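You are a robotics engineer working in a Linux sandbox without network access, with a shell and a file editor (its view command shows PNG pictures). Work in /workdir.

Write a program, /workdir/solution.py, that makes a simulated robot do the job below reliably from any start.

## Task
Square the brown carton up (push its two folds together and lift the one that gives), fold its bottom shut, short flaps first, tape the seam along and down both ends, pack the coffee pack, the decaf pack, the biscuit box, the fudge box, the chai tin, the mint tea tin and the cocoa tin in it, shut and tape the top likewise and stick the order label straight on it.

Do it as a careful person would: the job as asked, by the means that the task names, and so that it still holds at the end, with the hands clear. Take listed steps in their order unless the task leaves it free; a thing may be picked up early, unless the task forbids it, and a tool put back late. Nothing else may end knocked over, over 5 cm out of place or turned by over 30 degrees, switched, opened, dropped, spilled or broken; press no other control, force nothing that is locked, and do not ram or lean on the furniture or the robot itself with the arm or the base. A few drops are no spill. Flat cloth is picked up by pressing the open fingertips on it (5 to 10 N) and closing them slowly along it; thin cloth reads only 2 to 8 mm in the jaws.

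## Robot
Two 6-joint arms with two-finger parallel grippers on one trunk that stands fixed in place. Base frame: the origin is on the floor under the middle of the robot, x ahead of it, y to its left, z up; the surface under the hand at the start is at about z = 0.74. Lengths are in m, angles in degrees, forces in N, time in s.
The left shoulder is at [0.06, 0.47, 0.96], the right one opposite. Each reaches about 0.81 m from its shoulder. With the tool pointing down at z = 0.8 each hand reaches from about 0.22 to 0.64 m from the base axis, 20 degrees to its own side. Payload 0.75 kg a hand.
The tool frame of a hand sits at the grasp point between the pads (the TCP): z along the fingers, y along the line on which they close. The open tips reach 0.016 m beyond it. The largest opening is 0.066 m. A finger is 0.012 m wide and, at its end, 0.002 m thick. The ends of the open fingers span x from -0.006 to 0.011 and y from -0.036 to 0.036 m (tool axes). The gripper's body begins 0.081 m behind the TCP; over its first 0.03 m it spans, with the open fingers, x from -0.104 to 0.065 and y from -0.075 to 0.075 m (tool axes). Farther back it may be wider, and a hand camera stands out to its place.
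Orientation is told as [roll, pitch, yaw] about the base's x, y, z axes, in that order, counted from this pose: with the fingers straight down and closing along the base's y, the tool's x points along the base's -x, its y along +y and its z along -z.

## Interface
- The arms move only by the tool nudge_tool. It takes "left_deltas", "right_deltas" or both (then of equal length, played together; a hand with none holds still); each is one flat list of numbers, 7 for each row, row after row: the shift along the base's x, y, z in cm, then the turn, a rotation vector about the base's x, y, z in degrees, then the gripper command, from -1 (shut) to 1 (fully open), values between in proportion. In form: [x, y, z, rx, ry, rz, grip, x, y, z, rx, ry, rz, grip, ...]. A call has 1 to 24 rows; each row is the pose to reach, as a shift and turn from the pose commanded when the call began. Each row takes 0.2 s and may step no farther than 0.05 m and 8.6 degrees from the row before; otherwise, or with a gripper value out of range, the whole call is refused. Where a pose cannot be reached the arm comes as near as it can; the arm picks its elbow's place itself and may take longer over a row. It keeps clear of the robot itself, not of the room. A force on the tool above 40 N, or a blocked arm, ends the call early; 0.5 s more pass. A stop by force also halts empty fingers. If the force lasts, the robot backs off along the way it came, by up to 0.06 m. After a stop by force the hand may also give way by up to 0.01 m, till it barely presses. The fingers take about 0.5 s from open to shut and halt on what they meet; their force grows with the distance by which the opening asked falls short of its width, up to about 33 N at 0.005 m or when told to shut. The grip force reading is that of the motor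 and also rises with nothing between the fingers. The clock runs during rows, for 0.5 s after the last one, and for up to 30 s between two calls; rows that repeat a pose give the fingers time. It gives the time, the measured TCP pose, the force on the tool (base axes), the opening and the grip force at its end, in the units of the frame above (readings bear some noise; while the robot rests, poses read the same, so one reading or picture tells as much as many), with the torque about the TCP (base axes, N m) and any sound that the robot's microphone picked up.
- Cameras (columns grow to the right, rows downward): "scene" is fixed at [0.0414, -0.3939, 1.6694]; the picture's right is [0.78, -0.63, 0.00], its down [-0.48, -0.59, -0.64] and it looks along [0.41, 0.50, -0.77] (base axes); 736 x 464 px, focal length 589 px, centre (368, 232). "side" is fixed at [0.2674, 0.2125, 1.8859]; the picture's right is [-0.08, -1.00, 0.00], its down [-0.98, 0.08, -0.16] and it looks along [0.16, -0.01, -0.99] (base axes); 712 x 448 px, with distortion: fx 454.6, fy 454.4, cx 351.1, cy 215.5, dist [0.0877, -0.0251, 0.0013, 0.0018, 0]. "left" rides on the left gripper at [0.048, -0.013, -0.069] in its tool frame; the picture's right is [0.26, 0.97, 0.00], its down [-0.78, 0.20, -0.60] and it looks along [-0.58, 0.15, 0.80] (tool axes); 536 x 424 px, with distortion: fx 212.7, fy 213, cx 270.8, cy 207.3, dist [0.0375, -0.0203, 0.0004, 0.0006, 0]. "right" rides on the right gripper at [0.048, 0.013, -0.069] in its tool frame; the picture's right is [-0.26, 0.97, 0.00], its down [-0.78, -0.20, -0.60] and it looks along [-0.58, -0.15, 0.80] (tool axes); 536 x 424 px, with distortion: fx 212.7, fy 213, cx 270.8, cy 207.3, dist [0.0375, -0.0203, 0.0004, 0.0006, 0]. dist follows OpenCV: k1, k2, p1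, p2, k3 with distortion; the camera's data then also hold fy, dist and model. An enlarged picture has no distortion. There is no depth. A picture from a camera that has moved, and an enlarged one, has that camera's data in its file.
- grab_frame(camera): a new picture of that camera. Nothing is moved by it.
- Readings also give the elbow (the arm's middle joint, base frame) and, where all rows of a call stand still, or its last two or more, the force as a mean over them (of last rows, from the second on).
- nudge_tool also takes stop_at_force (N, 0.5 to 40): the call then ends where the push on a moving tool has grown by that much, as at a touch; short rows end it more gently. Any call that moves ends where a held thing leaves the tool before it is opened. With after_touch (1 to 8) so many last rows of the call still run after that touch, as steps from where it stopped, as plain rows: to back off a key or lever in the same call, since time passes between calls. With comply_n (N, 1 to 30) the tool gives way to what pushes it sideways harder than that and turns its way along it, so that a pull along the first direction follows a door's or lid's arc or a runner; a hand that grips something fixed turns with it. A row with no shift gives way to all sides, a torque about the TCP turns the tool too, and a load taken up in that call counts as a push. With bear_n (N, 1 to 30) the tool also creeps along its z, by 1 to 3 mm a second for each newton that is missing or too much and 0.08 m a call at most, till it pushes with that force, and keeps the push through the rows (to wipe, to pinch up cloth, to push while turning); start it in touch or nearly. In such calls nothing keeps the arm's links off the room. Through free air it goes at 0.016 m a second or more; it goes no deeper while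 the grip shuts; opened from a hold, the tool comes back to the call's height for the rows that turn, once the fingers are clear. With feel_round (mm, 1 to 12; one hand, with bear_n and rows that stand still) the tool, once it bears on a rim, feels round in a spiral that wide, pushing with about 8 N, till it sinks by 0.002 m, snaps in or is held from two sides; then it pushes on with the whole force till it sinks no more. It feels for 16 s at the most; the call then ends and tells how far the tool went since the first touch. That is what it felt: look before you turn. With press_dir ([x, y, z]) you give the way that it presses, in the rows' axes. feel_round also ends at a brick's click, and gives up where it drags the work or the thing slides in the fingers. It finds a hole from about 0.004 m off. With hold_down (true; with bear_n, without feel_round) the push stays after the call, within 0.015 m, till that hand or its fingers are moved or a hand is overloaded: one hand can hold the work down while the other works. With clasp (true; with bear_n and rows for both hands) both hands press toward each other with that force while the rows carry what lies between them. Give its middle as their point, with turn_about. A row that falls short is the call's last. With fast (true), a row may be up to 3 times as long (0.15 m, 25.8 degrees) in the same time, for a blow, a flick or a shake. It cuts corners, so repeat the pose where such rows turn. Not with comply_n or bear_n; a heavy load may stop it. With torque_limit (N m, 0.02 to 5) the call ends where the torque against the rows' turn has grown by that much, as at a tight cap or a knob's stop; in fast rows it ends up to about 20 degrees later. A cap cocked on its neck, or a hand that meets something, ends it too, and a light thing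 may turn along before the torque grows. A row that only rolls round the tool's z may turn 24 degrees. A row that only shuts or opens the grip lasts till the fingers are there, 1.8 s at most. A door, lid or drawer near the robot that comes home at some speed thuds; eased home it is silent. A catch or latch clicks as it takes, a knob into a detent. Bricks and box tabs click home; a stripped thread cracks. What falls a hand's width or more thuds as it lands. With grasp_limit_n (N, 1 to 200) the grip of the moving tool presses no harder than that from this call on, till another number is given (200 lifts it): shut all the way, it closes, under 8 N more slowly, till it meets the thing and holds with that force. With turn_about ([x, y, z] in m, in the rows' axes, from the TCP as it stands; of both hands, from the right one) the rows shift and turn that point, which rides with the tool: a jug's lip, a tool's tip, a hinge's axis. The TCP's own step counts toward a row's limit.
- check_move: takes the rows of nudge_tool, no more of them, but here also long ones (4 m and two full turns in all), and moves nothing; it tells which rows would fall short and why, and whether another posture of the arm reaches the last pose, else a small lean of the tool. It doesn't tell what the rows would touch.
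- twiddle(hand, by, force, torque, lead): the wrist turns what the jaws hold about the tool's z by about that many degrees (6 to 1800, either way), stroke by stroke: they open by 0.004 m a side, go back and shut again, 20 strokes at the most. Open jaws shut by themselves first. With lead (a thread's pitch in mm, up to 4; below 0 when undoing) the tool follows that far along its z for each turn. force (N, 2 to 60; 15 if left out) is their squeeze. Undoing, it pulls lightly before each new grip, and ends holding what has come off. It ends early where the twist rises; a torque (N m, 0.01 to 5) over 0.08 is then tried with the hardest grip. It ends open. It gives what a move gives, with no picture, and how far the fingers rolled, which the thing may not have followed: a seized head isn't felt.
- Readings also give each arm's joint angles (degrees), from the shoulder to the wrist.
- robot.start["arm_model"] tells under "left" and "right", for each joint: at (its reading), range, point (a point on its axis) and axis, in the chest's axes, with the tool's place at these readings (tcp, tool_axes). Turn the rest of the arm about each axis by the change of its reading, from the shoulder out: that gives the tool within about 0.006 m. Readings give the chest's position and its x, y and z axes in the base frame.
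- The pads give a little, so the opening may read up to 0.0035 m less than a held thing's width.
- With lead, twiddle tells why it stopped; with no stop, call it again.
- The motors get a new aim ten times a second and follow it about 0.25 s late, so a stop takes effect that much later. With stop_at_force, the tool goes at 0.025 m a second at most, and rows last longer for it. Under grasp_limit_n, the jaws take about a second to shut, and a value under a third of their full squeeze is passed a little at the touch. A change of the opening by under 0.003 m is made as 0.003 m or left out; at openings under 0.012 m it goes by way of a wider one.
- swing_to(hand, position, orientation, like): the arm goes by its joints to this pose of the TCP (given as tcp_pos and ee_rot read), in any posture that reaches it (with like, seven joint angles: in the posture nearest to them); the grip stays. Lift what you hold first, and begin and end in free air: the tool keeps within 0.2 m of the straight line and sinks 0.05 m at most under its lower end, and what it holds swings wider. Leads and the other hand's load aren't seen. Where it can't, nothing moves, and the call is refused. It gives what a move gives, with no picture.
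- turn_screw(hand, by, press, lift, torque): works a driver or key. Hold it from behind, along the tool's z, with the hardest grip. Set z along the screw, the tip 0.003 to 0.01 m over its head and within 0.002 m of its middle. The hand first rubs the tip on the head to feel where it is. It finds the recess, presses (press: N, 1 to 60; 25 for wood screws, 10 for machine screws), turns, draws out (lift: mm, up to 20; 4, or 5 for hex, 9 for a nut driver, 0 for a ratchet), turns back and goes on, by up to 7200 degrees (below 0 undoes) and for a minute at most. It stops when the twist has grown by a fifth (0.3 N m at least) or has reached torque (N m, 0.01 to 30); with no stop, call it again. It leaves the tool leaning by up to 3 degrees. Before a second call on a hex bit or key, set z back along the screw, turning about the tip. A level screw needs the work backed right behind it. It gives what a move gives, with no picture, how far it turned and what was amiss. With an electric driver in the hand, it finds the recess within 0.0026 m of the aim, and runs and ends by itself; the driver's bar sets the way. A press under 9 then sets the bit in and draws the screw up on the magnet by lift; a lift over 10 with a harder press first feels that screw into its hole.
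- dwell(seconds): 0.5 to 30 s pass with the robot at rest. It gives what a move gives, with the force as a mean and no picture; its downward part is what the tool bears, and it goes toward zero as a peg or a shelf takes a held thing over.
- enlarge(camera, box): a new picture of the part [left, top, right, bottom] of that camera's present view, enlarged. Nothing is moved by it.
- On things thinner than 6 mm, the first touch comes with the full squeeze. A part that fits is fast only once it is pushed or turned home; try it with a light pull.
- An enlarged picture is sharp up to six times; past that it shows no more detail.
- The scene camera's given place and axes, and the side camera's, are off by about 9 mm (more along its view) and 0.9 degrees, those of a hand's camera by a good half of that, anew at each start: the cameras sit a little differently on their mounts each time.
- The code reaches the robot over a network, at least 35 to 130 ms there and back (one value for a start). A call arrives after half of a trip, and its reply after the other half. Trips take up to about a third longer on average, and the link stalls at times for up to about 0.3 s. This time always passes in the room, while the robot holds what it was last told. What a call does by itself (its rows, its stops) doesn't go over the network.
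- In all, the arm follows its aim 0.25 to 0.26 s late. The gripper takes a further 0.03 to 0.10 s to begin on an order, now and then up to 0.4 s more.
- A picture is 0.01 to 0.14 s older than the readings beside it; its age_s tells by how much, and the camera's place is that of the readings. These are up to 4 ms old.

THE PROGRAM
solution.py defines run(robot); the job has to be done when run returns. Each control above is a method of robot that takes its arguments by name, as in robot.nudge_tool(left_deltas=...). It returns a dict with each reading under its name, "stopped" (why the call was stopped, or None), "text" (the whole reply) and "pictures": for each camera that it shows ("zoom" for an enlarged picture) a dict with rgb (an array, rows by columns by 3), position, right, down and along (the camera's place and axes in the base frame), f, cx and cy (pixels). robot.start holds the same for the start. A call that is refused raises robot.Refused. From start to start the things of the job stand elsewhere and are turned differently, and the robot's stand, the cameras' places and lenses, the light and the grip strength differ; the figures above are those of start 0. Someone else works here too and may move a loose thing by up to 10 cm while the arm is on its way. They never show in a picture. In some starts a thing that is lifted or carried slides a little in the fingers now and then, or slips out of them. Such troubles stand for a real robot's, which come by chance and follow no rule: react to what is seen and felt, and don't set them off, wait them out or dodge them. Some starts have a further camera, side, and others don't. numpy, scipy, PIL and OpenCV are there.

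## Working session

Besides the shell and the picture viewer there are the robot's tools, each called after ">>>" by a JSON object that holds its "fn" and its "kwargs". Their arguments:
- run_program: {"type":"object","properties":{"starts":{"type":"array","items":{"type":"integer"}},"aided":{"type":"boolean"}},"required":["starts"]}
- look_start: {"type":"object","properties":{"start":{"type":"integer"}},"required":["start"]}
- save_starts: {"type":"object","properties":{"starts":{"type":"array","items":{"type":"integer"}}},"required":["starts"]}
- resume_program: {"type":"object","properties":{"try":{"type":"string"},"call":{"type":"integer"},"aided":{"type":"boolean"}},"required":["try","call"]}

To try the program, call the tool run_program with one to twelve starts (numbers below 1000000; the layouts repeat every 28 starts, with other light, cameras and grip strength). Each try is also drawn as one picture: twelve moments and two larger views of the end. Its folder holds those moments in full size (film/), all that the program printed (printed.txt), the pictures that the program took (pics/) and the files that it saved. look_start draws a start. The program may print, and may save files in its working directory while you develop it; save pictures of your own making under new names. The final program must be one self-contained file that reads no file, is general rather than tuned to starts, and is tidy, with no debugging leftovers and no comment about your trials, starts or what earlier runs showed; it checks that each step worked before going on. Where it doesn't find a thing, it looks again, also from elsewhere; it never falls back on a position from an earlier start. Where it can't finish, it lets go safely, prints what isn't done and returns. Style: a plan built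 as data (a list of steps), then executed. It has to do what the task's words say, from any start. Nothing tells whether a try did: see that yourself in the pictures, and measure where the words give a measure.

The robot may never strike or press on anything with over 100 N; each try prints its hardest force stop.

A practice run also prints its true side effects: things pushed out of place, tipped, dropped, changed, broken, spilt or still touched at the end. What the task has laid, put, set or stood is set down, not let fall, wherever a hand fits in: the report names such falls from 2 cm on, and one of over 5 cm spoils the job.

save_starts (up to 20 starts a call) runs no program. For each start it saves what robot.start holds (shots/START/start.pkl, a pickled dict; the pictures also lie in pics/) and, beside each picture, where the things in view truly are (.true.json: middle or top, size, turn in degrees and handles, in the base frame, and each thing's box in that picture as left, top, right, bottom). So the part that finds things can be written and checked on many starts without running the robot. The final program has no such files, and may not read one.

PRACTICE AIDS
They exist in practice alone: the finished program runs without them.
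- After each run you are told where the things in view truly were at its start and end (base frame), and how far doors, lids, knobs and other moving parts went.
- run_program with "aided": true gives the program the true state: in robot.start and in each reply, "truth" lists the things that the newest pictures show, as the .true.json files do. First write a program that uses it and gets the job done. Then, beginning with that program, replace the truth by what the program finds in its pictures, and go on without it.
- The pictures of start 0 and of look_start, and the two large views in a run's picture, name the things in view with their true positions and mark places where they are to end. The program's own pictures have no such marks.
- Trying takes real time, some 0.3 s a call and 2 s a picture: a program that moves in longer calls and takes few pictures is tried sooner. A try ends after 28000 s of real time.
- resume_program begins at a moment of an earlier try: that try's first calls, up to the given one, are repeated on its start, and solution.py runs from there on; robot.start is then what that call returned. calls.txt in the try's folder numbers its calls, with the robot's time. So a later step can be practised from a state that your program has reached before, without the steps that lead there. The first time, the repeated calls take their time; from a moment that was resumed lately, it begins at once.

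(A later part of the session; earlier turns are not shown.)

```bash
cd /workdir; cat src/job.py src/tape.py
```

```text
# ---------------------------------------------------------------- the job: looking

# pairs of places from which the two hands look round: x, y, z and turns about x, y, z from pointing down
SURVEY = [((0.36, 0.39, 0.91, -40, -5, 90), (0.51, -0.01, 0.95, 35, -30, 75)),
          ((0.46, 0.13, 1.11, -50, -30, 90), (0.47, -0.44, 0.92, 35, 5, 90)),
          ((0.40, 0.12, 0.94, 15, -30, 60), (0.30, -0.41, 0.94, 25, -20, 90)),
          ((0.43, 0.22, 0.90, -50, 20, 0), (0.49, -0.41, 0.91, 45, -10, 0)),
          ((0.44, 0.16, 0.90, 0, -10, -90), (0.45, -0.25, 1.00, 45, -25, -90)),
          ((0.30, 0.24, 0.92, -20, -30, -90), (0.33, -0.36, 1.03, 0, -15, 0)),
          ((0.36, 0.32, 0.90, -40, -20, -15), (0.45, -0.03, 0.92, 40, 5, 30)),
          ((0.36, 0.35, 1.03, 0, -10, 0), (0.35, -0.02, 0.99, 5, -25, 30))]
# the table, the beam that carries the arms, and what stands at the table's back
ROOM = [(Pose((0.5, 0, TABLE - 0.1)), (1.2, 2.4, 0.2)), (Pose((0, 0, 0.7)), (0.3, 1.2, 0.28)), (Pose((0.86, 0.1, 0.87)), (0.2, 0.7, 0.26))]
UNSEEN = (Pose((0.5, 0, TABLE)), (0.6, 1.6, 0.16))  # what may stand on the table before it has been looked over
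# places from which a hand looks at the carton (ahead of it, to the hand's side of it, height), each with others in its stead
OVER = ((-0.03, 0.14, 1.26), (-0.04, 0.16, 1.22), (-0.05, 0.18, 1.2), (-0.1, 0.24, 1.2))
BESIDE = ((-0.04, 0.3, 1.14), (-0.04, 0.3, 1.08), (-0.06, 0.24, 1.16), (-0.1, 0.36, 1.1), (0, 0.36, 1.05))
AHEAD = ((0.12, 0.24, 1.14), (0.12, 0.24, 1.08), (0.1, 0.26, 1.04), (0.06, 0.3, 1.08), (0, 0.36, 1.05))
BEHIND = ((-0.18, 0.17, 1.18), (-0.16, 0.18, 1.14), (-0.14, 0.2, 1.1), (-0.14, 0.3, 1.1))
SPOT = vec(0.39, -0.05)  # where both hands reach all round the carton


class Eyes:
    """Keeps track of where the things are."""

    def __init__(self, robot):
        self.rig = Rig(robot, self.obstacles)
        self.arms = self.left, self.right = self.rig.arms
        self.carton, self.gun, self.label = Carton(), tape_gun(), order_label()
        self.goods = {item.name: item for item in goods()}
        self.things = [self.gun, self.label, *self.goods.values()]
        self.gun_home = self.held = self.holding = None
        self.attempt, self.extra, self.veer = 0, 0.0, np.zeros(3)

    def obstacles(self, *but):
        if self.carton.pose is None:
            return ROOM + [UNSEEN]
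        return ROOM + [block for thing in [self.carton] + self.things if thing not in but for block in thing.bulk()]

    def lookalikes(self):
        """The outlines of the things on the table that may show in the colour of card."""
        return [thing.pose @ outline for thing, outline in
                [(self.gun, drum(0.062, 0.055, (0.036, 0.0085, 0))), (self.gun, block((0.09, 0.08, 0.055), (0.115, -0.025, 0)))]
                + [(item, block(item.size + 0.008)) for item in self.goods.values()] if thing.pose and thing.on_table]

    def look_round(self):
        views = []
        for pair in SURVEY:
            poses = [Pose(p[:3], rot(X, p[3]) @ rot(Y, p[4]) @ rot(Z, p[5]) @ DOWN) for p in pair]
            self.rig.travel({arm: [pose, pose] for arm, pose in zip(self.arms, poses)}, grip=1)
            views += [self.rig.look(arm) for arm in self.arms]
        return views

    def survey(self):
        """Looks the table over, finds the things and learns the arms' and cameras' errors from them."""
        views, flat = self.look_round(), flat_carton()
        for arm in self.arms:
            study_hand(arm, [view for view in views if view.arm is arm])
        calibrate(self.arms, views, self.gun, flat, list(self.goods.values()))
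        for arm in self.arms:
            arm.read(self.rig.reply)
            arm.aim = arm.pose
        if flat.pose is None:
            raise Failed("the carton isn't found")
        flat.arrange(vec(*flat.state[:2], wrap(flat.state[2], 180)))
        self.carton.arrange(np.r_[(flat.pose @ (Y * WIDTH / 2))[:2], flat.state[2], FLAT, np.zeros(8)])
        for thing in self.things:
            if thing.pose is None:
                self.pick_out(thing, views, BENCH)
        for thing in self.things:
            if thing.pose is None:
                self.find(thing)
        self.gun_home = self.gun.state

    def are_found(self):
        return self.gun_home is not None

    def pick_out(self, thing, views, area):
        """Searches an area for a thing; leaves it where it was thought to be unless it is found."""
        known = thing.state, thing.pose
        others = [other for other in self.things if other is not thing and other.pose and other.on_table]
        avoid = [(other.pose @ other.foot, other.size[1] / 2 + 0.012) for other in others]
        if self.carton.pose and not self.carton.lying and thing in self.things:
            avoid += [(self.carton.pose @ (x * X), 0.1) for x in (-0.04, 0.04)]
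        place, fit = search(views, thing, area, avoid)
        if fit > 0.45:
            thing.arrange(place)
            if refine(views, thing) > 0.45:
                return True
        thing.state, thing.pose = known
        return False

    def confirm(self, thing, views):
        """Updates a thing's place from fresh pictures; false if they don't show it thereabouts."""
        known = thing.state
        if thing is self.carton:
            sigma = np.r_[0.02, 0.02, 6, np.zeros(9)]
            stays = match(views, thing, sigma, self.lookalikes()) > 0.8 and np.all(np.abs(thing.state - known) <= sigma * 0.7)
            thing.arrange(known)
            return stays
        if refine(views, thing) > 0.7:
            return True
        thing.arrange(known)
        return self.pick_out(thing, views, around(known, 0.13))

    def seek(self, thing):
        """Looks for a thing where it was, from several sides, and then all over the table; gives whether it is found."""
        if thing.pose:
            target = thing.pose @ (Z * thing.size[2])
            for arm in sorted(self.arms, key=lambda arm: norm(arm.shoulder - target)):
                for swing in (0, 50, -50):
                    toward = rot(Z, swing) @ unit((arm.shoulder - target) * vec(1, 1, 0))
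                    pose = self.rig.vantage(arm, target, [target + out * toward + up * Z for out, up in ((0.08, 0.25), (0.18, 0.25), (0.2, 0.35))])
                    if pose:
                        self.rig.travel({arm: [pose, pose]}, grip=1)
                        if self.pick_out(thing, [self.rig.look(arm)], around(thing.state, 0.15)):
                            return True
        return self.pick_out(thing, self.look_over(), BENCH)

    def find(self, thing):
        if thing is self.carton:
            self.watch()
        elif not self.seek(thing):
            raise Failed("the %s isn't found" % thing.name)

    def look_over(self):
        """Pictures of the whole table from high up."""
        views = []
        for arm in self.arms:
            for x, y in ((0.6, 0.05), (0.3, 0.05), (0.33, 0.5), (0.6, 0.45)):
                target = vec(x, y * arm.side, TABLE)
                pose = self.rig.vantage(arm, target, [vec(0.6 * x + 0.12, (0.5 * y + 0.17) * arm.side, z) for z in (1.16, 1.1, 1.2)])
                if pose:
                    self.rig.travel({arm: [pose, pose]}, grip=1)
                    views.append(self.rig.look(arm))
        return views

    def stand_back(self, *arms, eyes=BESIDE):
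        """Takes hands to where they are out of the way and see the carton; gives those that get there."""
        target = self.carton.pose.p + 0.02 * Z
        poses = {arm: self.rig.vantage(arm, target, [vec(target[0] + x, target[1] + y * arm.side, z) for x, y, z in eyes]) for arm in arms}
        paths = {arm: [pose, pose] for arm, pose in poses.items() if pose}
        if paths:
            self.rig.travel(paths, grip=1)
        return list(paths)

    def watch(self, *arms):
        """Looks at the carton and fits its place and its folds; gives the pictures."""
        carton, arms = self.carton, arms or self.arms
        look = lambda eyes: [self.rig.look(arm) for arm in self.stand_back(*arms, eyes=eyes)]
        known, over = carton.state, look(OVER)
        sigma = np.r_[0.04, 0.04, 12, 30 if carton.lying else 3, np.zeros(4), np.full(4, 0 if carton.lying else 20)]
        for eyes in (BESIDE, AHEAD, BEHIND):
            views = over + look(eyes)
            for turn in (0, 35, -35, 70, -70) if views else ():
                carton.arrange(known + turn * (np.arange(12) == 2))
                if match(views, carton, sigma, self.lookalikes()) > 0.85 and refine(views, carton, sigma / 4) > 0.55:
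                    return views
            carton.arrange(known)
        raise Failed("the carton isn't as it should be")

    def stays(self, thing, paths):
        """Takes open hands along {arm: [pose, ...]} as long as a look from each pose shows a thing where it was."""
        first = thing.pose
        for poses in zip(*paths.values()):
            self.rig.travel({arm: [pose] for arm, pose in zip(paths, poses)}, grip=1)
            self.rig.settle(*paths, within=0.003)
            for _ in range(3):
                last = thing.pose
                if not self.confirm(thing, [self.rig.look(arm) for arm in paths]):
                    self.find(thing)
                    return False
                if last.is_near(thing.pose, 0.004, 3):
                    break
            if not first.is_near(thing.pose, 0.015, 8):
                return False
        return True

    def approach(self, thing, plan):
        """Brings the hands to where they begin on a thing; `plan` gives their paths and whatever else it has chosen, which is handed on."""
        for _ in range(5):
            paths, choice = plan()
            if self.stays(thing, paths):
                return choice
        raise Failed("the %s doesn't stay put" % thing.name)

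    def set_down(self, arm, pose, opening, speed=0.05):
        """Lowers what a hand holds onto what is to bear it, and opens the jaws so far."""
        thing, arm.weight = arm.holds, 0.0
        self.rig.push(arm, pose, speed=speed, hold=1)
        thing.on_table = True
        arm.carry()
        self.rig.grip(arm, opening, hold=2)


def best_of(options, what):
    """The choice with the highest score among (score, choice); a score of None rules it out."""
    options = [option for option in options if option[0] is not None]
    if not options:
        raise Failed("there is no way to " + what)
    return max(options, key=lambda option: option[0])[1]


def ease(arm, poses, room=None, enough=10.0):
    """How much an arm has to spare at the tightest of some poses, up to enough; None if it can't take them all."""
    spare = enough
    for pose in poses:
        spare = min(spare, arm.slack(pose))
        if spare < 1:
            return None
    if np.abs(np.diff([arm.postures(pose)[0][0] for pose in poses], axis=0)).max(initial=0) > 140:
        return None
    if room:
        spare = min(spare, min(room(pose) for pose in poses) / 0.001 + 1)
    return spare if spare >= 1 else None


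def less(score, cost):
    return None if score is None else score - cost
# ---------------------------------------------------------------- the job: taping

GUN_HANDLE = vec(-0.052, -0.017, 0.029)
GUN_GRIP = Pose(GUN_HANDLE, tool_axes(lean(48, 0), -Y))
ROLLER = 0.012  # its radius
TAIL = 0.043  # how far the tape goes down each end


class HeldGun(Thing):
    """The gun in a hand; its state is how far it has slid and turned in the fingers."""

    def __init__(self, gun, arm):
        super().__init__(gun.name, gun.parts, gun.blocks)
        self.gun, self.arm = gun, arm
        self.arrange(np.zeros(6))

    def arrange(self, state):
        self.state = np.array(state, float)
        self.arm.carry(self.gun, GUN_GRIP.inv() @ Pose(GUN_HANDLE + state[:3], from_turn(state[3:])) @ Pose(-GUN_HANDLE))
        self.pose = self.arm.pose @ self.arm.in_hand

    def hand_for(self, top, x, z, pitch):
        """The tool pose that has the gun upright over the seam, nose down by a pitch, with its roller at x, z."""
        return top @ Pose((x, 0, z), rot(Y, pitch) @ rot(X, 90)) @ Pose(-self.gun.contact) @ self.arm.in_hand.inv()


class Taper(Folder):
    """Works the tape gun."""

    def over_gun(self, pose):
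        """The hand's poses, by height, over its pose at the lying gun; a little askew or ahead if the arm is cramped."""
        options = []
        for twist, ahead in product(range(-12, 13, 2), (0, 0.005, 0.01, 0.015)):
            over = lambda height, low=pose.turned(Z, twist).shifted(ahead * X): low.shifted(height * Z)
            options.append((less(ease(self.right, [over(0.09), over(0)], enough=4), abs(twist) / 5 + ahead / 0.008), over))
        return best_of(options, "reach the gun")

    def take_gun(self):
        rig, right, gun = self.rig, self.right, self.gun
        over = lambda height: self.over_gun(gun.pose @ GUN_GRIP)(height)
        self.approach(gun, lambda: ({right: [over(0.09), over(0.05)]}, None))
        rig.move(right, over(0.03), grip=jaws(0.052), speed=0.1)
        rig.move(right, over(0.0), speed=0.08)
        if not 0.017 < rig.grip(right, 0, hold=4, grasp_limit_n=200) < 0.027:
            raise Failed("the gun's handle isn't between the fingers")
        self.held, gun.on_table = HeldGun(gun, right), False
        rig.push(right, right.aim.shifted(0.08 * Z), speed=0.1)
        self.check_gun()

    def check_gun(self):
        """Sees how far the gun has slid and swung in the fingers."""
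        views, held, fits = [self.rig.look(self.right)], self.held, []
        known = held.state
        for slide in (0, 0.008, -0.008, 0.016):
            for swing in (0, 7, -7, -14):
                held.arrange(known + vec(slide, 0, 0, 0, swing, 0))
                fits.append((refine(views, held, (0.01, 0.001, 0.005, 1.5, 8, 2)), held.state))
        fit, state = max(fits, key=lambda fit: fit[0])
        held.arrange(state if fit > 0.5 else known)
        if fit <= 0.5:
            raise Failed("the gun isn't in the hand as it should be")

    def put_gun(self):
        """Lays the gun back where it was found."""
        rig, right, gun = self.rig, self.right, self.gun
        over = lambda height: self.over_gun(gun.pose @ Pose(-self.held.state[0] * X) @ GUN_GRIP)(height)
        for _ in range(3):
            if gun.on_table and np.all(np.abs(wrap(gun.state - self.gun_home)) < (0.03, 0.025, 18)):
                return
            if gun.on_table:
                self.take_gun()
            gun.arrange(self.gun_home)
            rig.travel({right: [over(0.06)]}, speed=0.15, spin=30)
            self.check_gun()
            rig.move(right, over(0.018), speed=0.1)
            rig.settle(right, within=0.003)
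            self.set_down(right, over(0.002), 0.052)
            rig.move(right, right.aim.shifted(0.07 * Z), grip=1)
            if not self.confirm(gun, [rig.look(right)]):
                self.find(gun)
        raise Failed("the gun isn't back in its place")

    def roll(self, way, normal=Z, force=0.0, trim=0.0):
        """Rolls the gun through points (x, z, pitch) on a face of the carton, steering it onto the middle and, on a wall, to its height.

        The load is trimmed by up to so many newtons to keep up the force.
        """
        rig, left, right, top = self.rig, self.left, self.right, self.carton.top
        for point in way:
            push = -(force + self.extra) * top.R @ normal
            rig.follow({right: [self.held.hand_for(top, *point).shifted(top.R @ self.veer)], left: [self.holding]}, speed=0.06, spin=25,
                       touching=self.arms, loads={right: push, left: -16 * Z - 0.3 * push * vec(1, 1, 0)})
            self.extra = np.clip(self.extra + 0.5 * (force - right.felt() @ top.R @ normal), -0.4 * trim, trim)
            miss = (top.inv() @ right.pose @ right.contact - point[1] * Z) * vec(0, 1, abs(normal[0]))
            self.veer = np.clip(self.veer - 0.6 * miss, -0.012, 0.012)

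    def ease_off(self, point):
        self.extra, self.veer = 0.0, np.zeros(3)
        self.roll([point])

    def hop(self, *way):
        """Takes the gun through the air to its next face."""
        self.extra, self.veer = 0.0, np.zeros(3)
        self.rig.move(self.right, *[self.held.hand_for(self.carton.top, *point) for point in way], speed=0.08, spin=25)
        self.check_gun()
        self.rig.move(self.right, self.held.hand_for(self.carton.top, *way[-1]))
        self.rig.settle(self.right, within=0.003)

    def tape(self):
        """Runs the tape up the far end, along the seam and down the near end, and cuts it there."""
        rig, left, right, top = self.rig, self.left, self.right, self.carton.top
        wall, along = LENGTH / 2 + BOARD + ROLLER, lambda *xs: [(x, ROLLER + BOARD / 2, np.interp(x, [-0.115, 0.115], [35, 60])) for x in xs]
        rig.travel({right: [self.held.hand_for(top, wall + 0.03, 0.0, 72)]}, speed=0.15, spin=30)
        self.hop((wall + 0.02, 0.008 - TAIL, 78))
        rig.sounds.clear()
        for force in (1, 2, 4, 6.5, 9, 9, 10.5, 12):
            self.roll([(wall, 0.004 - TAIL, 78)], X, force)
            if "rip" in rig.sounds:
                break
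            self.check_gun()
        else:
            self.ease_off((wall + 0.02, 0.004 - TAIL, 78))
            raise Failed("the tape doesn't take on the far end")
        self.roll([(wall, 0.006 - TAIL, 78), (wall, -0.024, 78), (wall, -0.008, 76)], X, max(force, 9))
        self.ease_off((wall + 0.002, -0.004, 74))
        self.hop((wall + 0.002, 0.022, 68), (0.112, 0.022, 60))
        self.roll(along(0.11, 0.11, 0.085, 0.06, 0.04), Z, 9, 6)
        self.holding = top @ fingertip(vec(-0.02, 0.062, 0), tool_axes(lean(45, -90), -X))
        rig.move(left, left.aim.shifted(0.02 * Z), self.holding.shifted(0.03 * Z + 0.02 * top.R[:, 1]), self.holding.shifted(0.012 * Z), speed=0.1)
        self.roll(along(0.04, 0.01, -0.02, -0.05, -0.08, -0.104), Z, 9, 6)
        self.ease_off((-0.116, 0.018, 34))
        self.hop((-wall - 0.012, 0.018, 33), (-wall - 0.012, -0.014, 30))
        self.roll([(-wall, z, 30) for z in (-0.014, -0.016, -0.028, 0.005 - TAIL)], -X, 7, 2)
        is_cut = lambda: rig.sounds[-1] == "snap"
        for pitch in (36, 42, 48, 54, 60, 66):
            if not is_cut():
                self.roll([(-wall, 0.012 - TAIL, pitch)], -X, 4)
        self.ease_off((-wall - 0.03, -TAIL, 50))
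        rig.move(right, self.held.hand_for(top, -wall - 0.03, 0.04, 50), speed=0.1)
        if not is_cut():
            raise Failed("the tape isn't cut")
        rig.move(left, left.aim.shifted(0.02 * Z), left.aim.back(0.08).shifted(0.03 * Z))
        self.stand_back(left)

    def is_taped(self):
        """Whether the upper flaps lie shut, with tape along the seam and down both ends."""
        views, top = self.watch(), self.carton.top
        if not self.are_folded(LONG, 82) or taped_share(views, top, SEAM) < 0.85:
            return False
        for end in (1, -1):
            line = [(end * (LENGTH / 2 + BOARD), 0, z) for z in np.linspace(-0.012, -0.03, 7)]
            pose = self.rig.vantage(self.right, top @ line[3], [top @ vec(end * x, -y, z) for x, y, z in
                                                                ((0.25, 0.06, 0.12), (0.22, 0.1, 0.1), (0.2, 0.1, 0.16), (0.19, 0.15, 0.2))])
            if pose:
                self.rig.travel({self.right: [pose, pose]})
                views = [self.rig.look(self.right)]
            if taped_share(views, top, line) < 0.6:
                return False
        return True
```

```bash
cd /workdir; cat src/see.py
```

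```text
# ---------------------------------------------------------------- pictures

TABLE = 0.74


class View:
    """A picture with the camera that took it."""

    def __init__(self, data, arm=None):
        self.rgb = np.ascontiguousarray(data["rgb"])
        R = np.column_stack([data["right"], data["down"], data["along"]])
        self.pose = self.told = Pose(data["position"], Rotation.from_matrix(R).as_matrix())
        self.K = np.array([[data["f"], 0, data["cx"]], [0, data.get("fy", data["f"]), data["cy"]], [0, 0, 1.0]])
        self.dist = np.array(data.get("dist", np.zeros(5)), float)
        self.size = np.array(self.rgb.shape[1::-1])
        self.clear = np.ones(self.rgb.shape[:2], bool)
        self.arm, self.masks = arm, {}
        if arm:
            self.joints = arm.joints
            self.in_hand = arm.told.inv() @ self.told
            self.tool = arm.chain(arm.joints)[2].inv() @ arm.told
            self.place()

    def place(self):
        """Puts a hand camera where the arm's calibration says it was."""
        arm = self.arm
        self.pose = arm.chain(self.joints + arm.offsets)[2] @ self.tool @ arm.lens @ self.in_hand

    def grey(self):
        """Samples of the table's colour."""
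        grid = np.array([[x, y, TABLE] for x in np.arange(0.3, 0.62, 0.01) for y in np.arange(-0.6, 0.6, 0.01)])
        rgb = self.at(self.rgb, self.project(grid[self.sees(grid)])).astype(float)
        return rgb[(rgb.min(1) > 0.75 * rgb.max(1)) & (rgb.max(1) > 45)]

    def balance(self, grey):
        """Scales the colours so that the table is 1 in each."""
        self.light = cv2.GaussianBlur((self.rgb / grey).astype(np.float32), (0, 0), 0.7)
        self.hsv = cv2.cvtColor(self.light, cv2.COLOR_RGB2HSV)

    def at(self, picture, pixels):
        px = np.clip(pixels.astype(int), 0, self.size - 1)
        return picture[px[:, 1], px[:, 0]]

    def sees(self, points, margin=2):
        c, px = self.pose.inv() @ points, self.project(points)
        ahead = c[:, 2] > 0.55 * np.hypot(c[:, 0], c[:, 1]) + 0.01
        return ahead & np.all((px > margin) & (px < self.size - margin), 1) & self.at(self.clear, px)

    def project(self, points):
        c = self.pose.inv() @ np.atleast_2d(points)
        depth = np.maximum(c[:, 2], 1e-3)
        x, y = c[:, 0] / depth, c[:, 1] / depth
        k1, k2, p1, p2, k3 = self.dist
        r2 = np.minimum(x * x + y * y, 3.0)
        g = 1 + r2 * (k1 + r2 * (k2 + r2 * k3))
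        u = x * g + 2 * p1 * x * y + p2 * (r2 + 2 * x * x)
        v = y * g + 2 * p2 * x * y + p1 * (r2 + 2 * y * y)
        return np.column_stack([u * self.K[0, 0] + self.K[0, 2], v * self.K[1, 1] + self.K[1, 2]])

    def sights(self, pixels):
        """The directions of pixels, in the camera's axes."""
        if not len(pixels):
            return np.zeros((0, 3))
        n = cv2.undistortPoints(np.asarray(pixels, float).reshape(-1, 1, 2), self.K, self.dist).reshape(-1, 2)
        return units(np.column_stack([n, np.ones(len(n))]))

    def on_level(self, pixels, z):
        d = self.sights(pixels) @ self.pose.R.T
        return self.pose.p + d * ((z - self.pose.p[2]) / np.minimum(d[:, 2], -1e-3))[:, None]


def units(v):
    return v / np.linalg.norm(v, axis=-1, keepdims=True)


class Colour:
    """A hue with the saturation and brightness (the table's is 1) that go with it."""

    def __init__(self, hue, spread, saturation, brightness=(0.15, 9.0), tint=None):
        self.hue, self.spread, self.saturation, self.brightness = hue, spread, saturation, brightness
        rgb = cv2.cvtColor(np.float32([[[hue, 1, 1]]]), cv2.COLOR_HSV2RGB)[0, 0]
        self.tint = np.float32(unit(rgb - rgb.mean()) if tint is None else tint)

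    def mask(self, view, pale=False):
        """Where a picture shows it; a pale face, seen aslant, counts only if that is asked for."""
        least = min(self.saturation[0], 0.33) if pale else self.saturation[0]
        if (self, least) not in view.masks:
            h, s, v = cv2.split(view.hsv)
            view.masks[self, least] = ((np.abs(wrap(h - self.hue)) <= self.spread) & (s >= least) & (s <= self.saturation[1])
                                       & (v >= self.brightness[0]) & (v <= self.brightness[1]))
        return view.masks[self, least]


CARD = Colour(32, 11, (0.24, 0.66))
VIVID = Colour(0, 180, (0.35, 1))
ROLL = Colour(31, 11, (0.33, 1))
RED = Colour(3, 11, (0.5, 1))
BLACK = Colour(0, 180, (0, 0.4), (0, 0.55), tint=-np.ones(3) / 6)
DARK = Colour(0, 180, (0, 0.4), (0, 0.4))
WHITE = Colour(0, 180, (0, 0.25), (1.15, 9), tint=np.ones(3) / 6)

# ---------------------------------------------------------------- shapes


def block(size, at=(0, 0, 0), rounded=0.0):
    """The corners of a block that stands on the point given."""
    signs = np.array([[a, b, c] for a in (-1, 1) for b in (-1, 1) for c in (-1, 1)])
    cuts = 0.586 * rounded * (1 - np.eye(3)) if rounded else np.zeros((1, 3))
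    return np.vstack([signs * (np.array(size) / 2 - cut) for cut in cuts]) + at + Z * size[2] / 2


def drum(radius, height, at):
    return np.array([heading(a) * radius + Z * z for a in range(0, 360, 15) for z in (0, height)]) + at


def edges_of(points):
    """The edges of a convex body: for each, its two ends and the normals of its two faces."""
    hull = ConvexHull(points)
    normal = hull.equations[:, :3]
    return np.array([[*points[np.delete(corners, k)], normal[i], normal[j]]
                     for i, corners in enumerate(hull.simplices) for k, j in enumerate(hull.neighbors[i])
                     if i < j and normal[i] @ normal[j] < 0.999])


def border(a, b, face, outward):
    """The free edge of a thin sheet."""
    return [a, b, face, unit(0.05 * outward - face)]


class Thing:
    """A rigid thing of coloured parts, [(colour, edges), ...].

    It is searched for by blocks, [(colour, size, foot), ...], and kept clear of by its bulk, (size, foot);
    in a hand, by balls that cover it.
    """

    def __init__(self, name, parts, blocks, period=180, bulk=None):
        self.name, self.parts, self.blocks, self.period = name, parts, blocks, period
        self.size, self.foot = map(np.array, bulk or blocks[0][1:])
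        self.state = self.pose = None
        self.pieces, self.on_table = [self], True
        self.weight, self.centre, self.contact = 0.8, Z * self.size[2] / 2, np.zeros(3)
        self.balls = np.array([[*self.centre + x * (self.size[0] - self.size[1]) * X, 0.03] for x in (-0.5, 0, 0.5)])

    def arrange(self, state):
        """Stands it on the table at (x, y, yaw)."""
        self.state = np.array(state, float)
        self.pose = Pose(vec(*state[:2], TABLE), rot(Z, state[2]))

    def bulk(self):
        return [(self.pose @ Pose(self.foot + Z * self.size[2] / 2), self.size)] if self.pose and self.on_table else []

    def gap(self, point):
        """How far from a point its bulk lies, seen from above."""
        return norm(np.maximum(np.abs(self.pose.inv() @ vec(*point[:2], TABLE) - self.foot) - self.size / 2, 0)[:2])

    def shadow(self, view):
        return np.zeros(view.clear.shape, bool)


def place_of(pose):
    return vec(*pose.p[:2], math.degrees(math.atan2(pose.R[1, 0], pose.R[0, 0])))


def packet(name, size, colour, rounded=0.0):
    return Thing(name, [(colour, edges_of(block(size, rounded=rounded)))], [(colour, size, (0, 0, 0))])


def tin(name, colour):
    shape = np.vstack([block((0.0454, 0.0454, 0.001)), block((0.0474, 0.0474, 0.0001), (0, 0, 0.0357))])
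    return Thing(name, [(colour, edges_of(shape))], [(colour, (0.048, 0.048, 0.036), (0, 0, 0))], 90)


def goods():
    return [packet("coffee pack", (0.095, 0.048, 0.034), BLACK, 0.006),
            packet("decaf pack", (0.095, 0.048, 0.034), Colour(223, 14, (0.42, 1)), 0.0065),
            packet("biscuit box", (0.1, 0.045, 0.03), Colour(43, 7, (0.62, 1))),
            packet("fudge box", (0.075, 0.045, 0.028), Colour(338, 12, (0.28, 0.8))),
            tin("chai tin", Colour(3, 11, (0.36, 1))),
            tin("mint tea tin", Colour(115, 30, (0.22, 1))),
            tin("cocoa tin", Colour(22, 7, (0.55, 1)))]


def flat_carton():
    """The flat carton about its middle: the flaps' edges lie along y, the folds along x."""
    edges = [border(vec(0.137 * s, -0.202, 0.0138), vec(0.137 * s, 0.032, 0.0138), Z, s * X) for s in (-1, 1)]
    for y, low, high in ((-0.204, 0.006, 0.0138), (0.203, 0.0005, 0.008)):
        edges += [[vec(-0.045, y, z), vec(0.045, y, z), face, Y * np.sign(y)] for z, face in ((low, -Z), (high, Z))]
        edges += [[vec(0.055 * s, y - 0.001 * np.sign(y), z), vec(0.128 * s, y - 0.001 * np.sign(y), z), face, Y * np.sign(y)]
                  for s in (-1, 1) for z, face in ((low, -Z), (high, Z))]
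    return Thing("flat carton", [(CARD, np.array(edges))], [(CARD, (0.272, 0.407, 0.004), (0, 0, 0.006))])


def tape_gun():
    """The gun lying on its side, about the middle of its outline: x runs from the handle to the roller."""
    handle, roll = (RED, (0.1305, 0.022, 0.03), (-0.08825, -0.017, 0.014)), (0.036, 0.0085, 0.005)
    parts = [(RED, block(*handle[1:], 0.006)), (ROLL, drum(0.054, 0.048, roll)), (RED, drum(0.0357, 0.001, roll + 0.0474 * Z))]
    gun = Thing("tape gun", [(colour, edges_of(shape)) for colour, shape in parts],
                [handle, (RED, (0.06, 0.06, 0.002), (*roll[:2], 0.052))], 360, ((0.307, 0.125, 0.058), (0, 0, 0)))
    gun.weight, gun.centre, gun.contact = 5.5, vec(0.025, -0.005, 0.029), vec(0.1415, -0.0505, 0.029)
    gun.balls = np.array([[x, -0.017, 0.029, 0.02] for x in (-0.14, -0.11, -0.08)]
                         + [[0.036, 0.0085, 0.029, 0.06], [0.095, -0.025, 0.029, 0.035], [0.138, -0.044, 0.029, 0.032]])
    return gun


def order_label(height=0.075):
    """The label, so high over the table, with the bulk of its feeder: x runs from its free end inward."""
    size, foot = (0.114, 0.076, 0.0002), (0, 0, height)
    label = Thing("order label", [(WHITE, edges_of(block(size, foot)))], [(WHITE, size, foot)], 180, ((0.15, 0.11, height), (0.018, 0, 0)))
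    label.weight, label.balls = 0.0, np.array([[0, 0, height - drop, 0.045] for drop in (0.015, 0.05)])
    return label


LENGTH, WIDTH, FLAP, BOARD = 0.24, 0.17, 0.086, 0.0035
SPANS, HINGES = vec(WIDTH, LENGTH, WIDTH, LENGTH), vec(0.047, 0.051, 0.047, 0.051)  # of the walls toward +x, +y, -x and -y
PANELS = np.column_stack([np.r_[SPANS + 2 * BOARD, SPANS - 0.006, SPANS - 0.006], np.full(12, BOARD), np.r_[2 * HINGES, np.full(8, FLAP)]])
SEAM = np.array([[x, 0, BOARD / 2] for x in np.linspace(-0.11, 0.11, 23)])
FLAT = 2  # the angle between the walls of the flat carton
SHEAR, LOWER, UPPER, SHORT, LONG = 3, [4, 5, 6, 7], [8, 9, 10, 11], [8, 10], [9, 11]  # places in the carton's state


class Carton:
    """Four walls and eight flaps; its x runs along the long walls, its z along the tube.

    Its state holds x, y, yaw, the angle between the walls and how far each flap is folded in. Lying, it is
    placed by the wall that it lies on, else by its middle. A flap has the same number as a piece and in the state.
    """

    name = "carton"

    def __init__(self):
        self.pieces = [Thing("panel", [(CARD, edges_of(block(size)))], [(CARD, size, (0, 0, 0))]) for size in PANELS]
        self.state = self.pose = None
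        self.lying = self.on_table = True

    def arrange(self, state):
        self.state = np.array(state, float)
        facing, across = heading(90 - state[SHEAR]), heading(180 - state[SHEAR])
        outward = np.tile([facing, Y, -facing, -Y], (3, 1))
        middles = np.tile([X * LENGTH, across * WIDTH, -X * LENGTH, -across * WIDTH], (3, 1)) / 2 + outward * BOARD / 2
        folds = np.radians(np.r_[np.zeros(4), state[4:]])[:, None]
        up = np.repeat([Z, -Z, Z], 4, 0) * np.cos(folds) - outward * np.sin(folds)
        along = np.cross(Z, outward)
        R = rot(Z, state[2]) @ (np.column_stack([Y, Z, X]) if self.lying else np.eye(3))
        axes = R @ np.stack([along, np.cross(up, along), up], 2)
        feet = (middles + np.r_[-HINGES, -HINGES, HINGES][:, None] * Z) @ R.T
        corners = feet[:, None] + (np.array([[-0.5, 0, 0], [0.5, 0, 0], [0.5, 0, 1], [-0.5, 0, 1]]) * PANELS[:, None]) @ axes.transpose(0, 2, 1)
        lowest = (corners[..., 2].min(1) - np.abs(axes[:, 2, 1]) * BOARD / 2).min()
        self.pose = Pose(vec(*(state[:2] - self.lying * (R @ middles[3])[:2]), TABLE - lowest), R)
        self.corners = corners + self.pose.p
        for piece, foot, own in zip(self.pieces, feet, axes):
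            piece.pose = Pose(self.pose.p + foot, own)

    def expect(self, places, values):
        state = self.state.copy()
        state[places] = values
        self.arrange(state)

    @property
    def top(self):
        """The frame in the middle between the upper long flaps' hinges."""
        return self.pose @ Pose(Z * HINGES[1])

    def bulk(self):
        return [block for piece in self.pieces for block in piece.bulk()] if self.on_table else []

    def shadow(self, view, shrink=1):
        """Where a picture, made so many times smaller, should show it."""
        mask = np.zeros(view.size[::-1] // shrink, np.uint8)
        for corners in view.project(self.corners.reshape(-1, 3)).reshape(-1, 4, 2):
            cv2.fillConvexPoly(mask, np.int32(16 * np.clip(corners / shrink - 0.5, -1500, 1500)), 1, shift=4)
        return mask > 0


# ---------------------------------------------------------------- fitting


def solve(misses, x, sigma, soft, rounds=4, likely=None):
    """Makes the misses small, paying little heed to those well over `soft`; x keeps within about sigma of what is likely."""
    likely, x = x if likely is None else likely, np.array(x, float)
    for _ in range(rounds):
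        r = misses(x)
        J = np.column_stack([(misses(x + 1e-3 * step) - r) / 1e-3 for step in np.diag(sigma)])
        weight = 0.25 / (soft ** 2 + r ** 2)
        step = np.linalg.solve(J.T @ (J * weight[:, None]) + np.eye(len(x)), -J.T @ (weight * r) - (x - likely) / sigma)
        x += step * sigma
        if np.abs(step).max() < 0.003:
            break
    return x, misses(x)


def trace(view, thing, reach, covered=None):
    """Finds a thing's outline within so many pixels of where it should be, but where other pieces cover the background.

    Gives rows of (sight, edge's start, edge's end), and for how many it looked.
    """
    found, sought = [np.zeros((0, 3, 3))], 0
    eye = thing.pose.inv() @ view.pose.p
    for colour, edges in thing.parts:
        a, b, one, other = edges.transpose(1, 0, 2)
        rim = np.sum(one * (eye - a), 1) * np.sum(other * (eye - a), 1) < 0
        a, b, out = a[rim], b[rim], (one + other)[rim]
        across = units(np.cross(a - eye, b - eye))
        flip = (np.sum(across * out, 1) < 0)[:, None]
        a, b, across = np.where(flip, b, a), np.where(flip, a, b), np.where(flip, -across, across)
        length = view.K[0, 0] * np.linalg.norm(units(a - eye) - units(b - eye), axis=1)
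        count = np.where(length < 3, 0, np.ceil(np.sqrt(length / 2))).astype(int)
        if not count.sum():
            continue
        which = np.repeat(np.arange(len(a)), count)
        points = a[which] + (b - a)[which] * np.concatenate([(np.arange(n) + 1) / (n + 1) for n in count])[:, None]
        px = view.project(thing.pose @ points)
        normal = units(view.project(thing.pose @ (points + 1e-4 * across[which])) - px + 1e-9)
        open_to_view = view.sees(thing.pose @ points, 5) & view.at(view.clear, px + 3 * normal)
        if covered is not None:
            open_to_view &= ~(view.at(covered, px + 2.5 * normal) | view.at(covered, px + 6 * normal))
        steps = np.arange(-reach - 3, reach + 3.1, 0.5)
        line = np.float32(px[:, None] + steps[:, None] * normal[:, None] - 0.5)
        tint = cv2.remap(view.light, line[..., 0], line[..., 1], cv2.INTER_LINEAR) @ colour.tint
        fall = np.minimum(tint[:, 3:-9], tint[:, 1:-11] + 0.05) - np.maximum(tint[:, 9:-3], tint[:, 12:])
        best, rows = 6 + np.argmax(fall * (1 - 0.2 * np.abs(steps[6:-6]) / reach), 1), np.arange(len(px))
        near = tint[rows[:, None], best[:, None] + np.arange(-4, 5)]
        slope = np.maximum(-np.diff(near, axis=1), 0) ** 2 + 1e-12
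        px = px + normal * (steps[best] + slope @ np.arange(-1.75, 1.8, 0.5) / slope.sum(1))[:, None]
        own = colour.mask(view, pale=True)
        open_to_view &= view.at(view.clear, px + 3 * normal)
        if colour is not BLACK:
            open_to_view &= ~view.at(DARK.mask(view), px + 3 * normal)
        ok = open_to_view & (fall[rows, best - 6] > 0.045) & (view.at(own, px - 1.5 * normal) | view.at(own, px - 2.5 * normal))
        found.append(np.stack([view.sights(px[ok]), a[which][ok], b[which][ok]], 1))
        sought += open_to_view.sum()
    return np.concatenate(found), sought


def off_edge(view, thing, traced):
    """By how many pixels traced points lie outside the thing's edges."""
    eye = thing.pose.inv() @ view.pose
    across = units(np.cross(traced[:, 1] - eye.p, traced[:, 2] - eye.p))
    return view.K[0, 0] * np.sum(across * (traced[:, 0] @ eye.R.T), 1)


def paint(views, colour, heights, cells):
    """For places on the table: 1 where the views agree on a body of this colour between two heights, -1 where on none."""
    votes, weights = 0.0, 0.1
    for view in views:
        mask = cv2.morphologyEx(colour.mask(view).astype(np.uint8), cv2.MORPH_CLOSE, np.ones((5, 5))) > 0
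        levels = [np.column_stack([cells, np.full(len(cells), TABLE + z)]) for z in heights]
        seen = np.array([view.sees(points) for points in levels])
        filled = np.all(~seen | [view.at(mask, view.project(points)) for points in levels], 0)
        steep = np.maximum(units(view.pose.p - levels[0])[:, 2], 0) ** 2
        weight = steep * np.where(filled, seen.mean(0), 1.0)
        votes, weights = votes + weight * (2.0 * filled - 1), weights + weight
    return votes / weights


def search(views, thing, area, avoid=(), cell=0.004):
    """The likeliest place (x, y, yaw) of a thing within an area (two corners), and how well it fits, from 0 to 1."""
    reach = max(norm(np.abs(foot[:2]) + np.array(size[:2]) / 2) for _, size, foot in thing.blocks) + 0.015
    half = math.ceil(reach / cell)
    xs, ys = (np.arange(low - half * cell, high + half * cell, cell) for low, high in zip(*area))
    cells = np.stack(np.meshgrid(xs, ys, indexing="ij"), -1)
    maps = [np.float32(paint(views, colour, (foot[2] + 0.25 * size[2], foot[2] + size[2]), cells.reshape(-1, 2))).reshape(cells.shape[:2])
            for colour, size, foot in thing.blocks]
    free = np.ones(cells.shape[:2], bool)
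    for at, radius in avoid:
        free &= np.linalg.norm(cells - at[:2], axis=-1) > radius
    local = np.stack(np.meshgrid(*[np.arange(-half, half + 1) * cell] * 2, indexing="ij"), -1)
    best = (None, -1.0)
    for yaw in np.arange(-thing.period / 2, thing.period / 2, min(15.0, 0.6 / reach)):
        fit = 0.0
        for (_, size, foot), painted in zip(thing.blocks, maps):
            beyond = (np.abs(local @ rot(Z, yaw)[:2, :2] - foot[:2]) - np.array(size[:2]) / 2).max(-1)
            core, ring = (beyond < 0) & (beyond > -0.03), (beyond > 0.002) & (beyond < 0.012)
            fit = fit + cv2.filter2D(painted, -1, np.float32(core / core.sum() - ring / ring.sum()), borderType=cv2.BORDER_CONSTANT)
        fit = np.where(free, fit / 2 / len(maps), -1)[half:-half, half:-half]
        i, j = np.unravel_index(np.argmax(fit), fit.shape)
        if fit[i, j] > best[1]:
            best = (vec(*cells[i + half, j + half], yaw), float(fit[i, j]))
    return best


def refine(views, thing, sigma=(0.05, 0.05, 10)):
    """Fits a thing's state, where sigma lets it vary, to its outline; gives the share of the outline in view that fits."""
    sigma, state = np.array(sigma, float), thing.state.copy()
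    free = sigma > 0
    likely = state[free]
    for reach, soft in ((9, 3.0), (5, 1.2), (3, 0.6)):
        shadows = [thing.shadow(view) for view in views]
        traces = [(view, piece, *trace(view, piece, reach, covered)) for view, covered in zip(views, shadows) for piece in thing.pieces]
        if sum(len(t[2]) for t in traces) < 8:
            return 0.0

        def misses(x):
            state[free] = x
            thing.arrange(state)
            return np.concatenate([off_edge(*t[:3]) for t in traces if len(t[2])])
        left = solve(misses, state[free], sigma[free], soft, likely=likely)[1]
    rim = max(2, 0.5 / norm(views[0].pose.p - thing.pose.p))  # from close by, a rounded edge shows pale
    return float(np.sum((left > -rim) & (left < 2)) / (sum(t[3] for t in traces) + 3))


def climb(score, state, sigma):
    """Steps a state, by ever smaller shares of sigma, to where the score is greatest."""
    best = score(state)
    for size in (1, 0.5, 0.25, 0.12):
        before = -np.inf
        while best > before:
            before = best
            for step in size * np.diag(sigma)[sigma > 0]:
                best, state = max([(best, state)] + [(score(trial), trial) for trial in (state + step, state - step)], key=lambda t: t[0])
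    return state


def match(views, carton, sigma, lookalikes):
    """Lays the carton over the card that the views show, from afar; gives the share of it in view that shows as card.

    What lies within the points of a lookalike doesn't count.
    """
    likely, maps = carton.state, []
    for view in views:
        card = CARD.mask(view)
        shown = np.float32(np.where(card, 1, -1) * (view.clear & (card | ~(BLACK.mask(view) | VIVID.mask(view)))))
        for points in lookalikes:
            if view.sees(points).any():
                cv2.fillConvexPoly(shown, cv2.convexHull(np.int32(np.clip(view.project(points), -1500, 1500))), 0)
        area = (4 * norm(view.pose.p - carton.pose.p) / view.K[0, 0]) ** 2
        maps.append(area * cv2.resize(shown, tuple(view.size // 4), interpolation=cv2.INTER_AREA))
    under = lambda: np.concatenate([shown[carton.shadow(view, 4)] for view, shown in zip(views, maps)])

    def score(state):
        carton.arrange(state)
        return under().sum() - np.repeat([2e-4, 5e-4], [4, 8]) @ (np.abs(state - likely) / np.maximum(sigma, 1e-9))
    state = climb(score, likely, sigma * (np.arange(12) < 3))
    for flap in LONG + SHORT if sigma[UPPER].any() else []:
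        state = max((np.where(np.arange(12) == flap, fold, state) for fold in (state[flap], 0, 30, 60, 90)), key=score)
    carton.arrange(climb(score, state, sigma))
    return float(np.maximum(under(), 0).sum() / (np.abs(under()).sum() + 1e-4))


def taped_share(views, top, line):
    """The share of some points in the top's frame that show tape: it is redder than the card on both sides."""
    def redness(view, side):
        rgb = np.mean([view.at(view.light, view.project(top @ (np.array(line) + y * Y))) for y in side + np.linspace(-0.008, 0.008, 5)], 0)
        return np.log((rgb[:, 0] + 0.01) / (rgb[:, 1] + 0.01))
    shown = [view.sees(top @ line) & (redness(view, 0) > np.maximum(redness(view, 0.048), redness(view, -0.048)) + 0.055) for view in views]
    return float(np.mean(np.any(shown, 0)))
```

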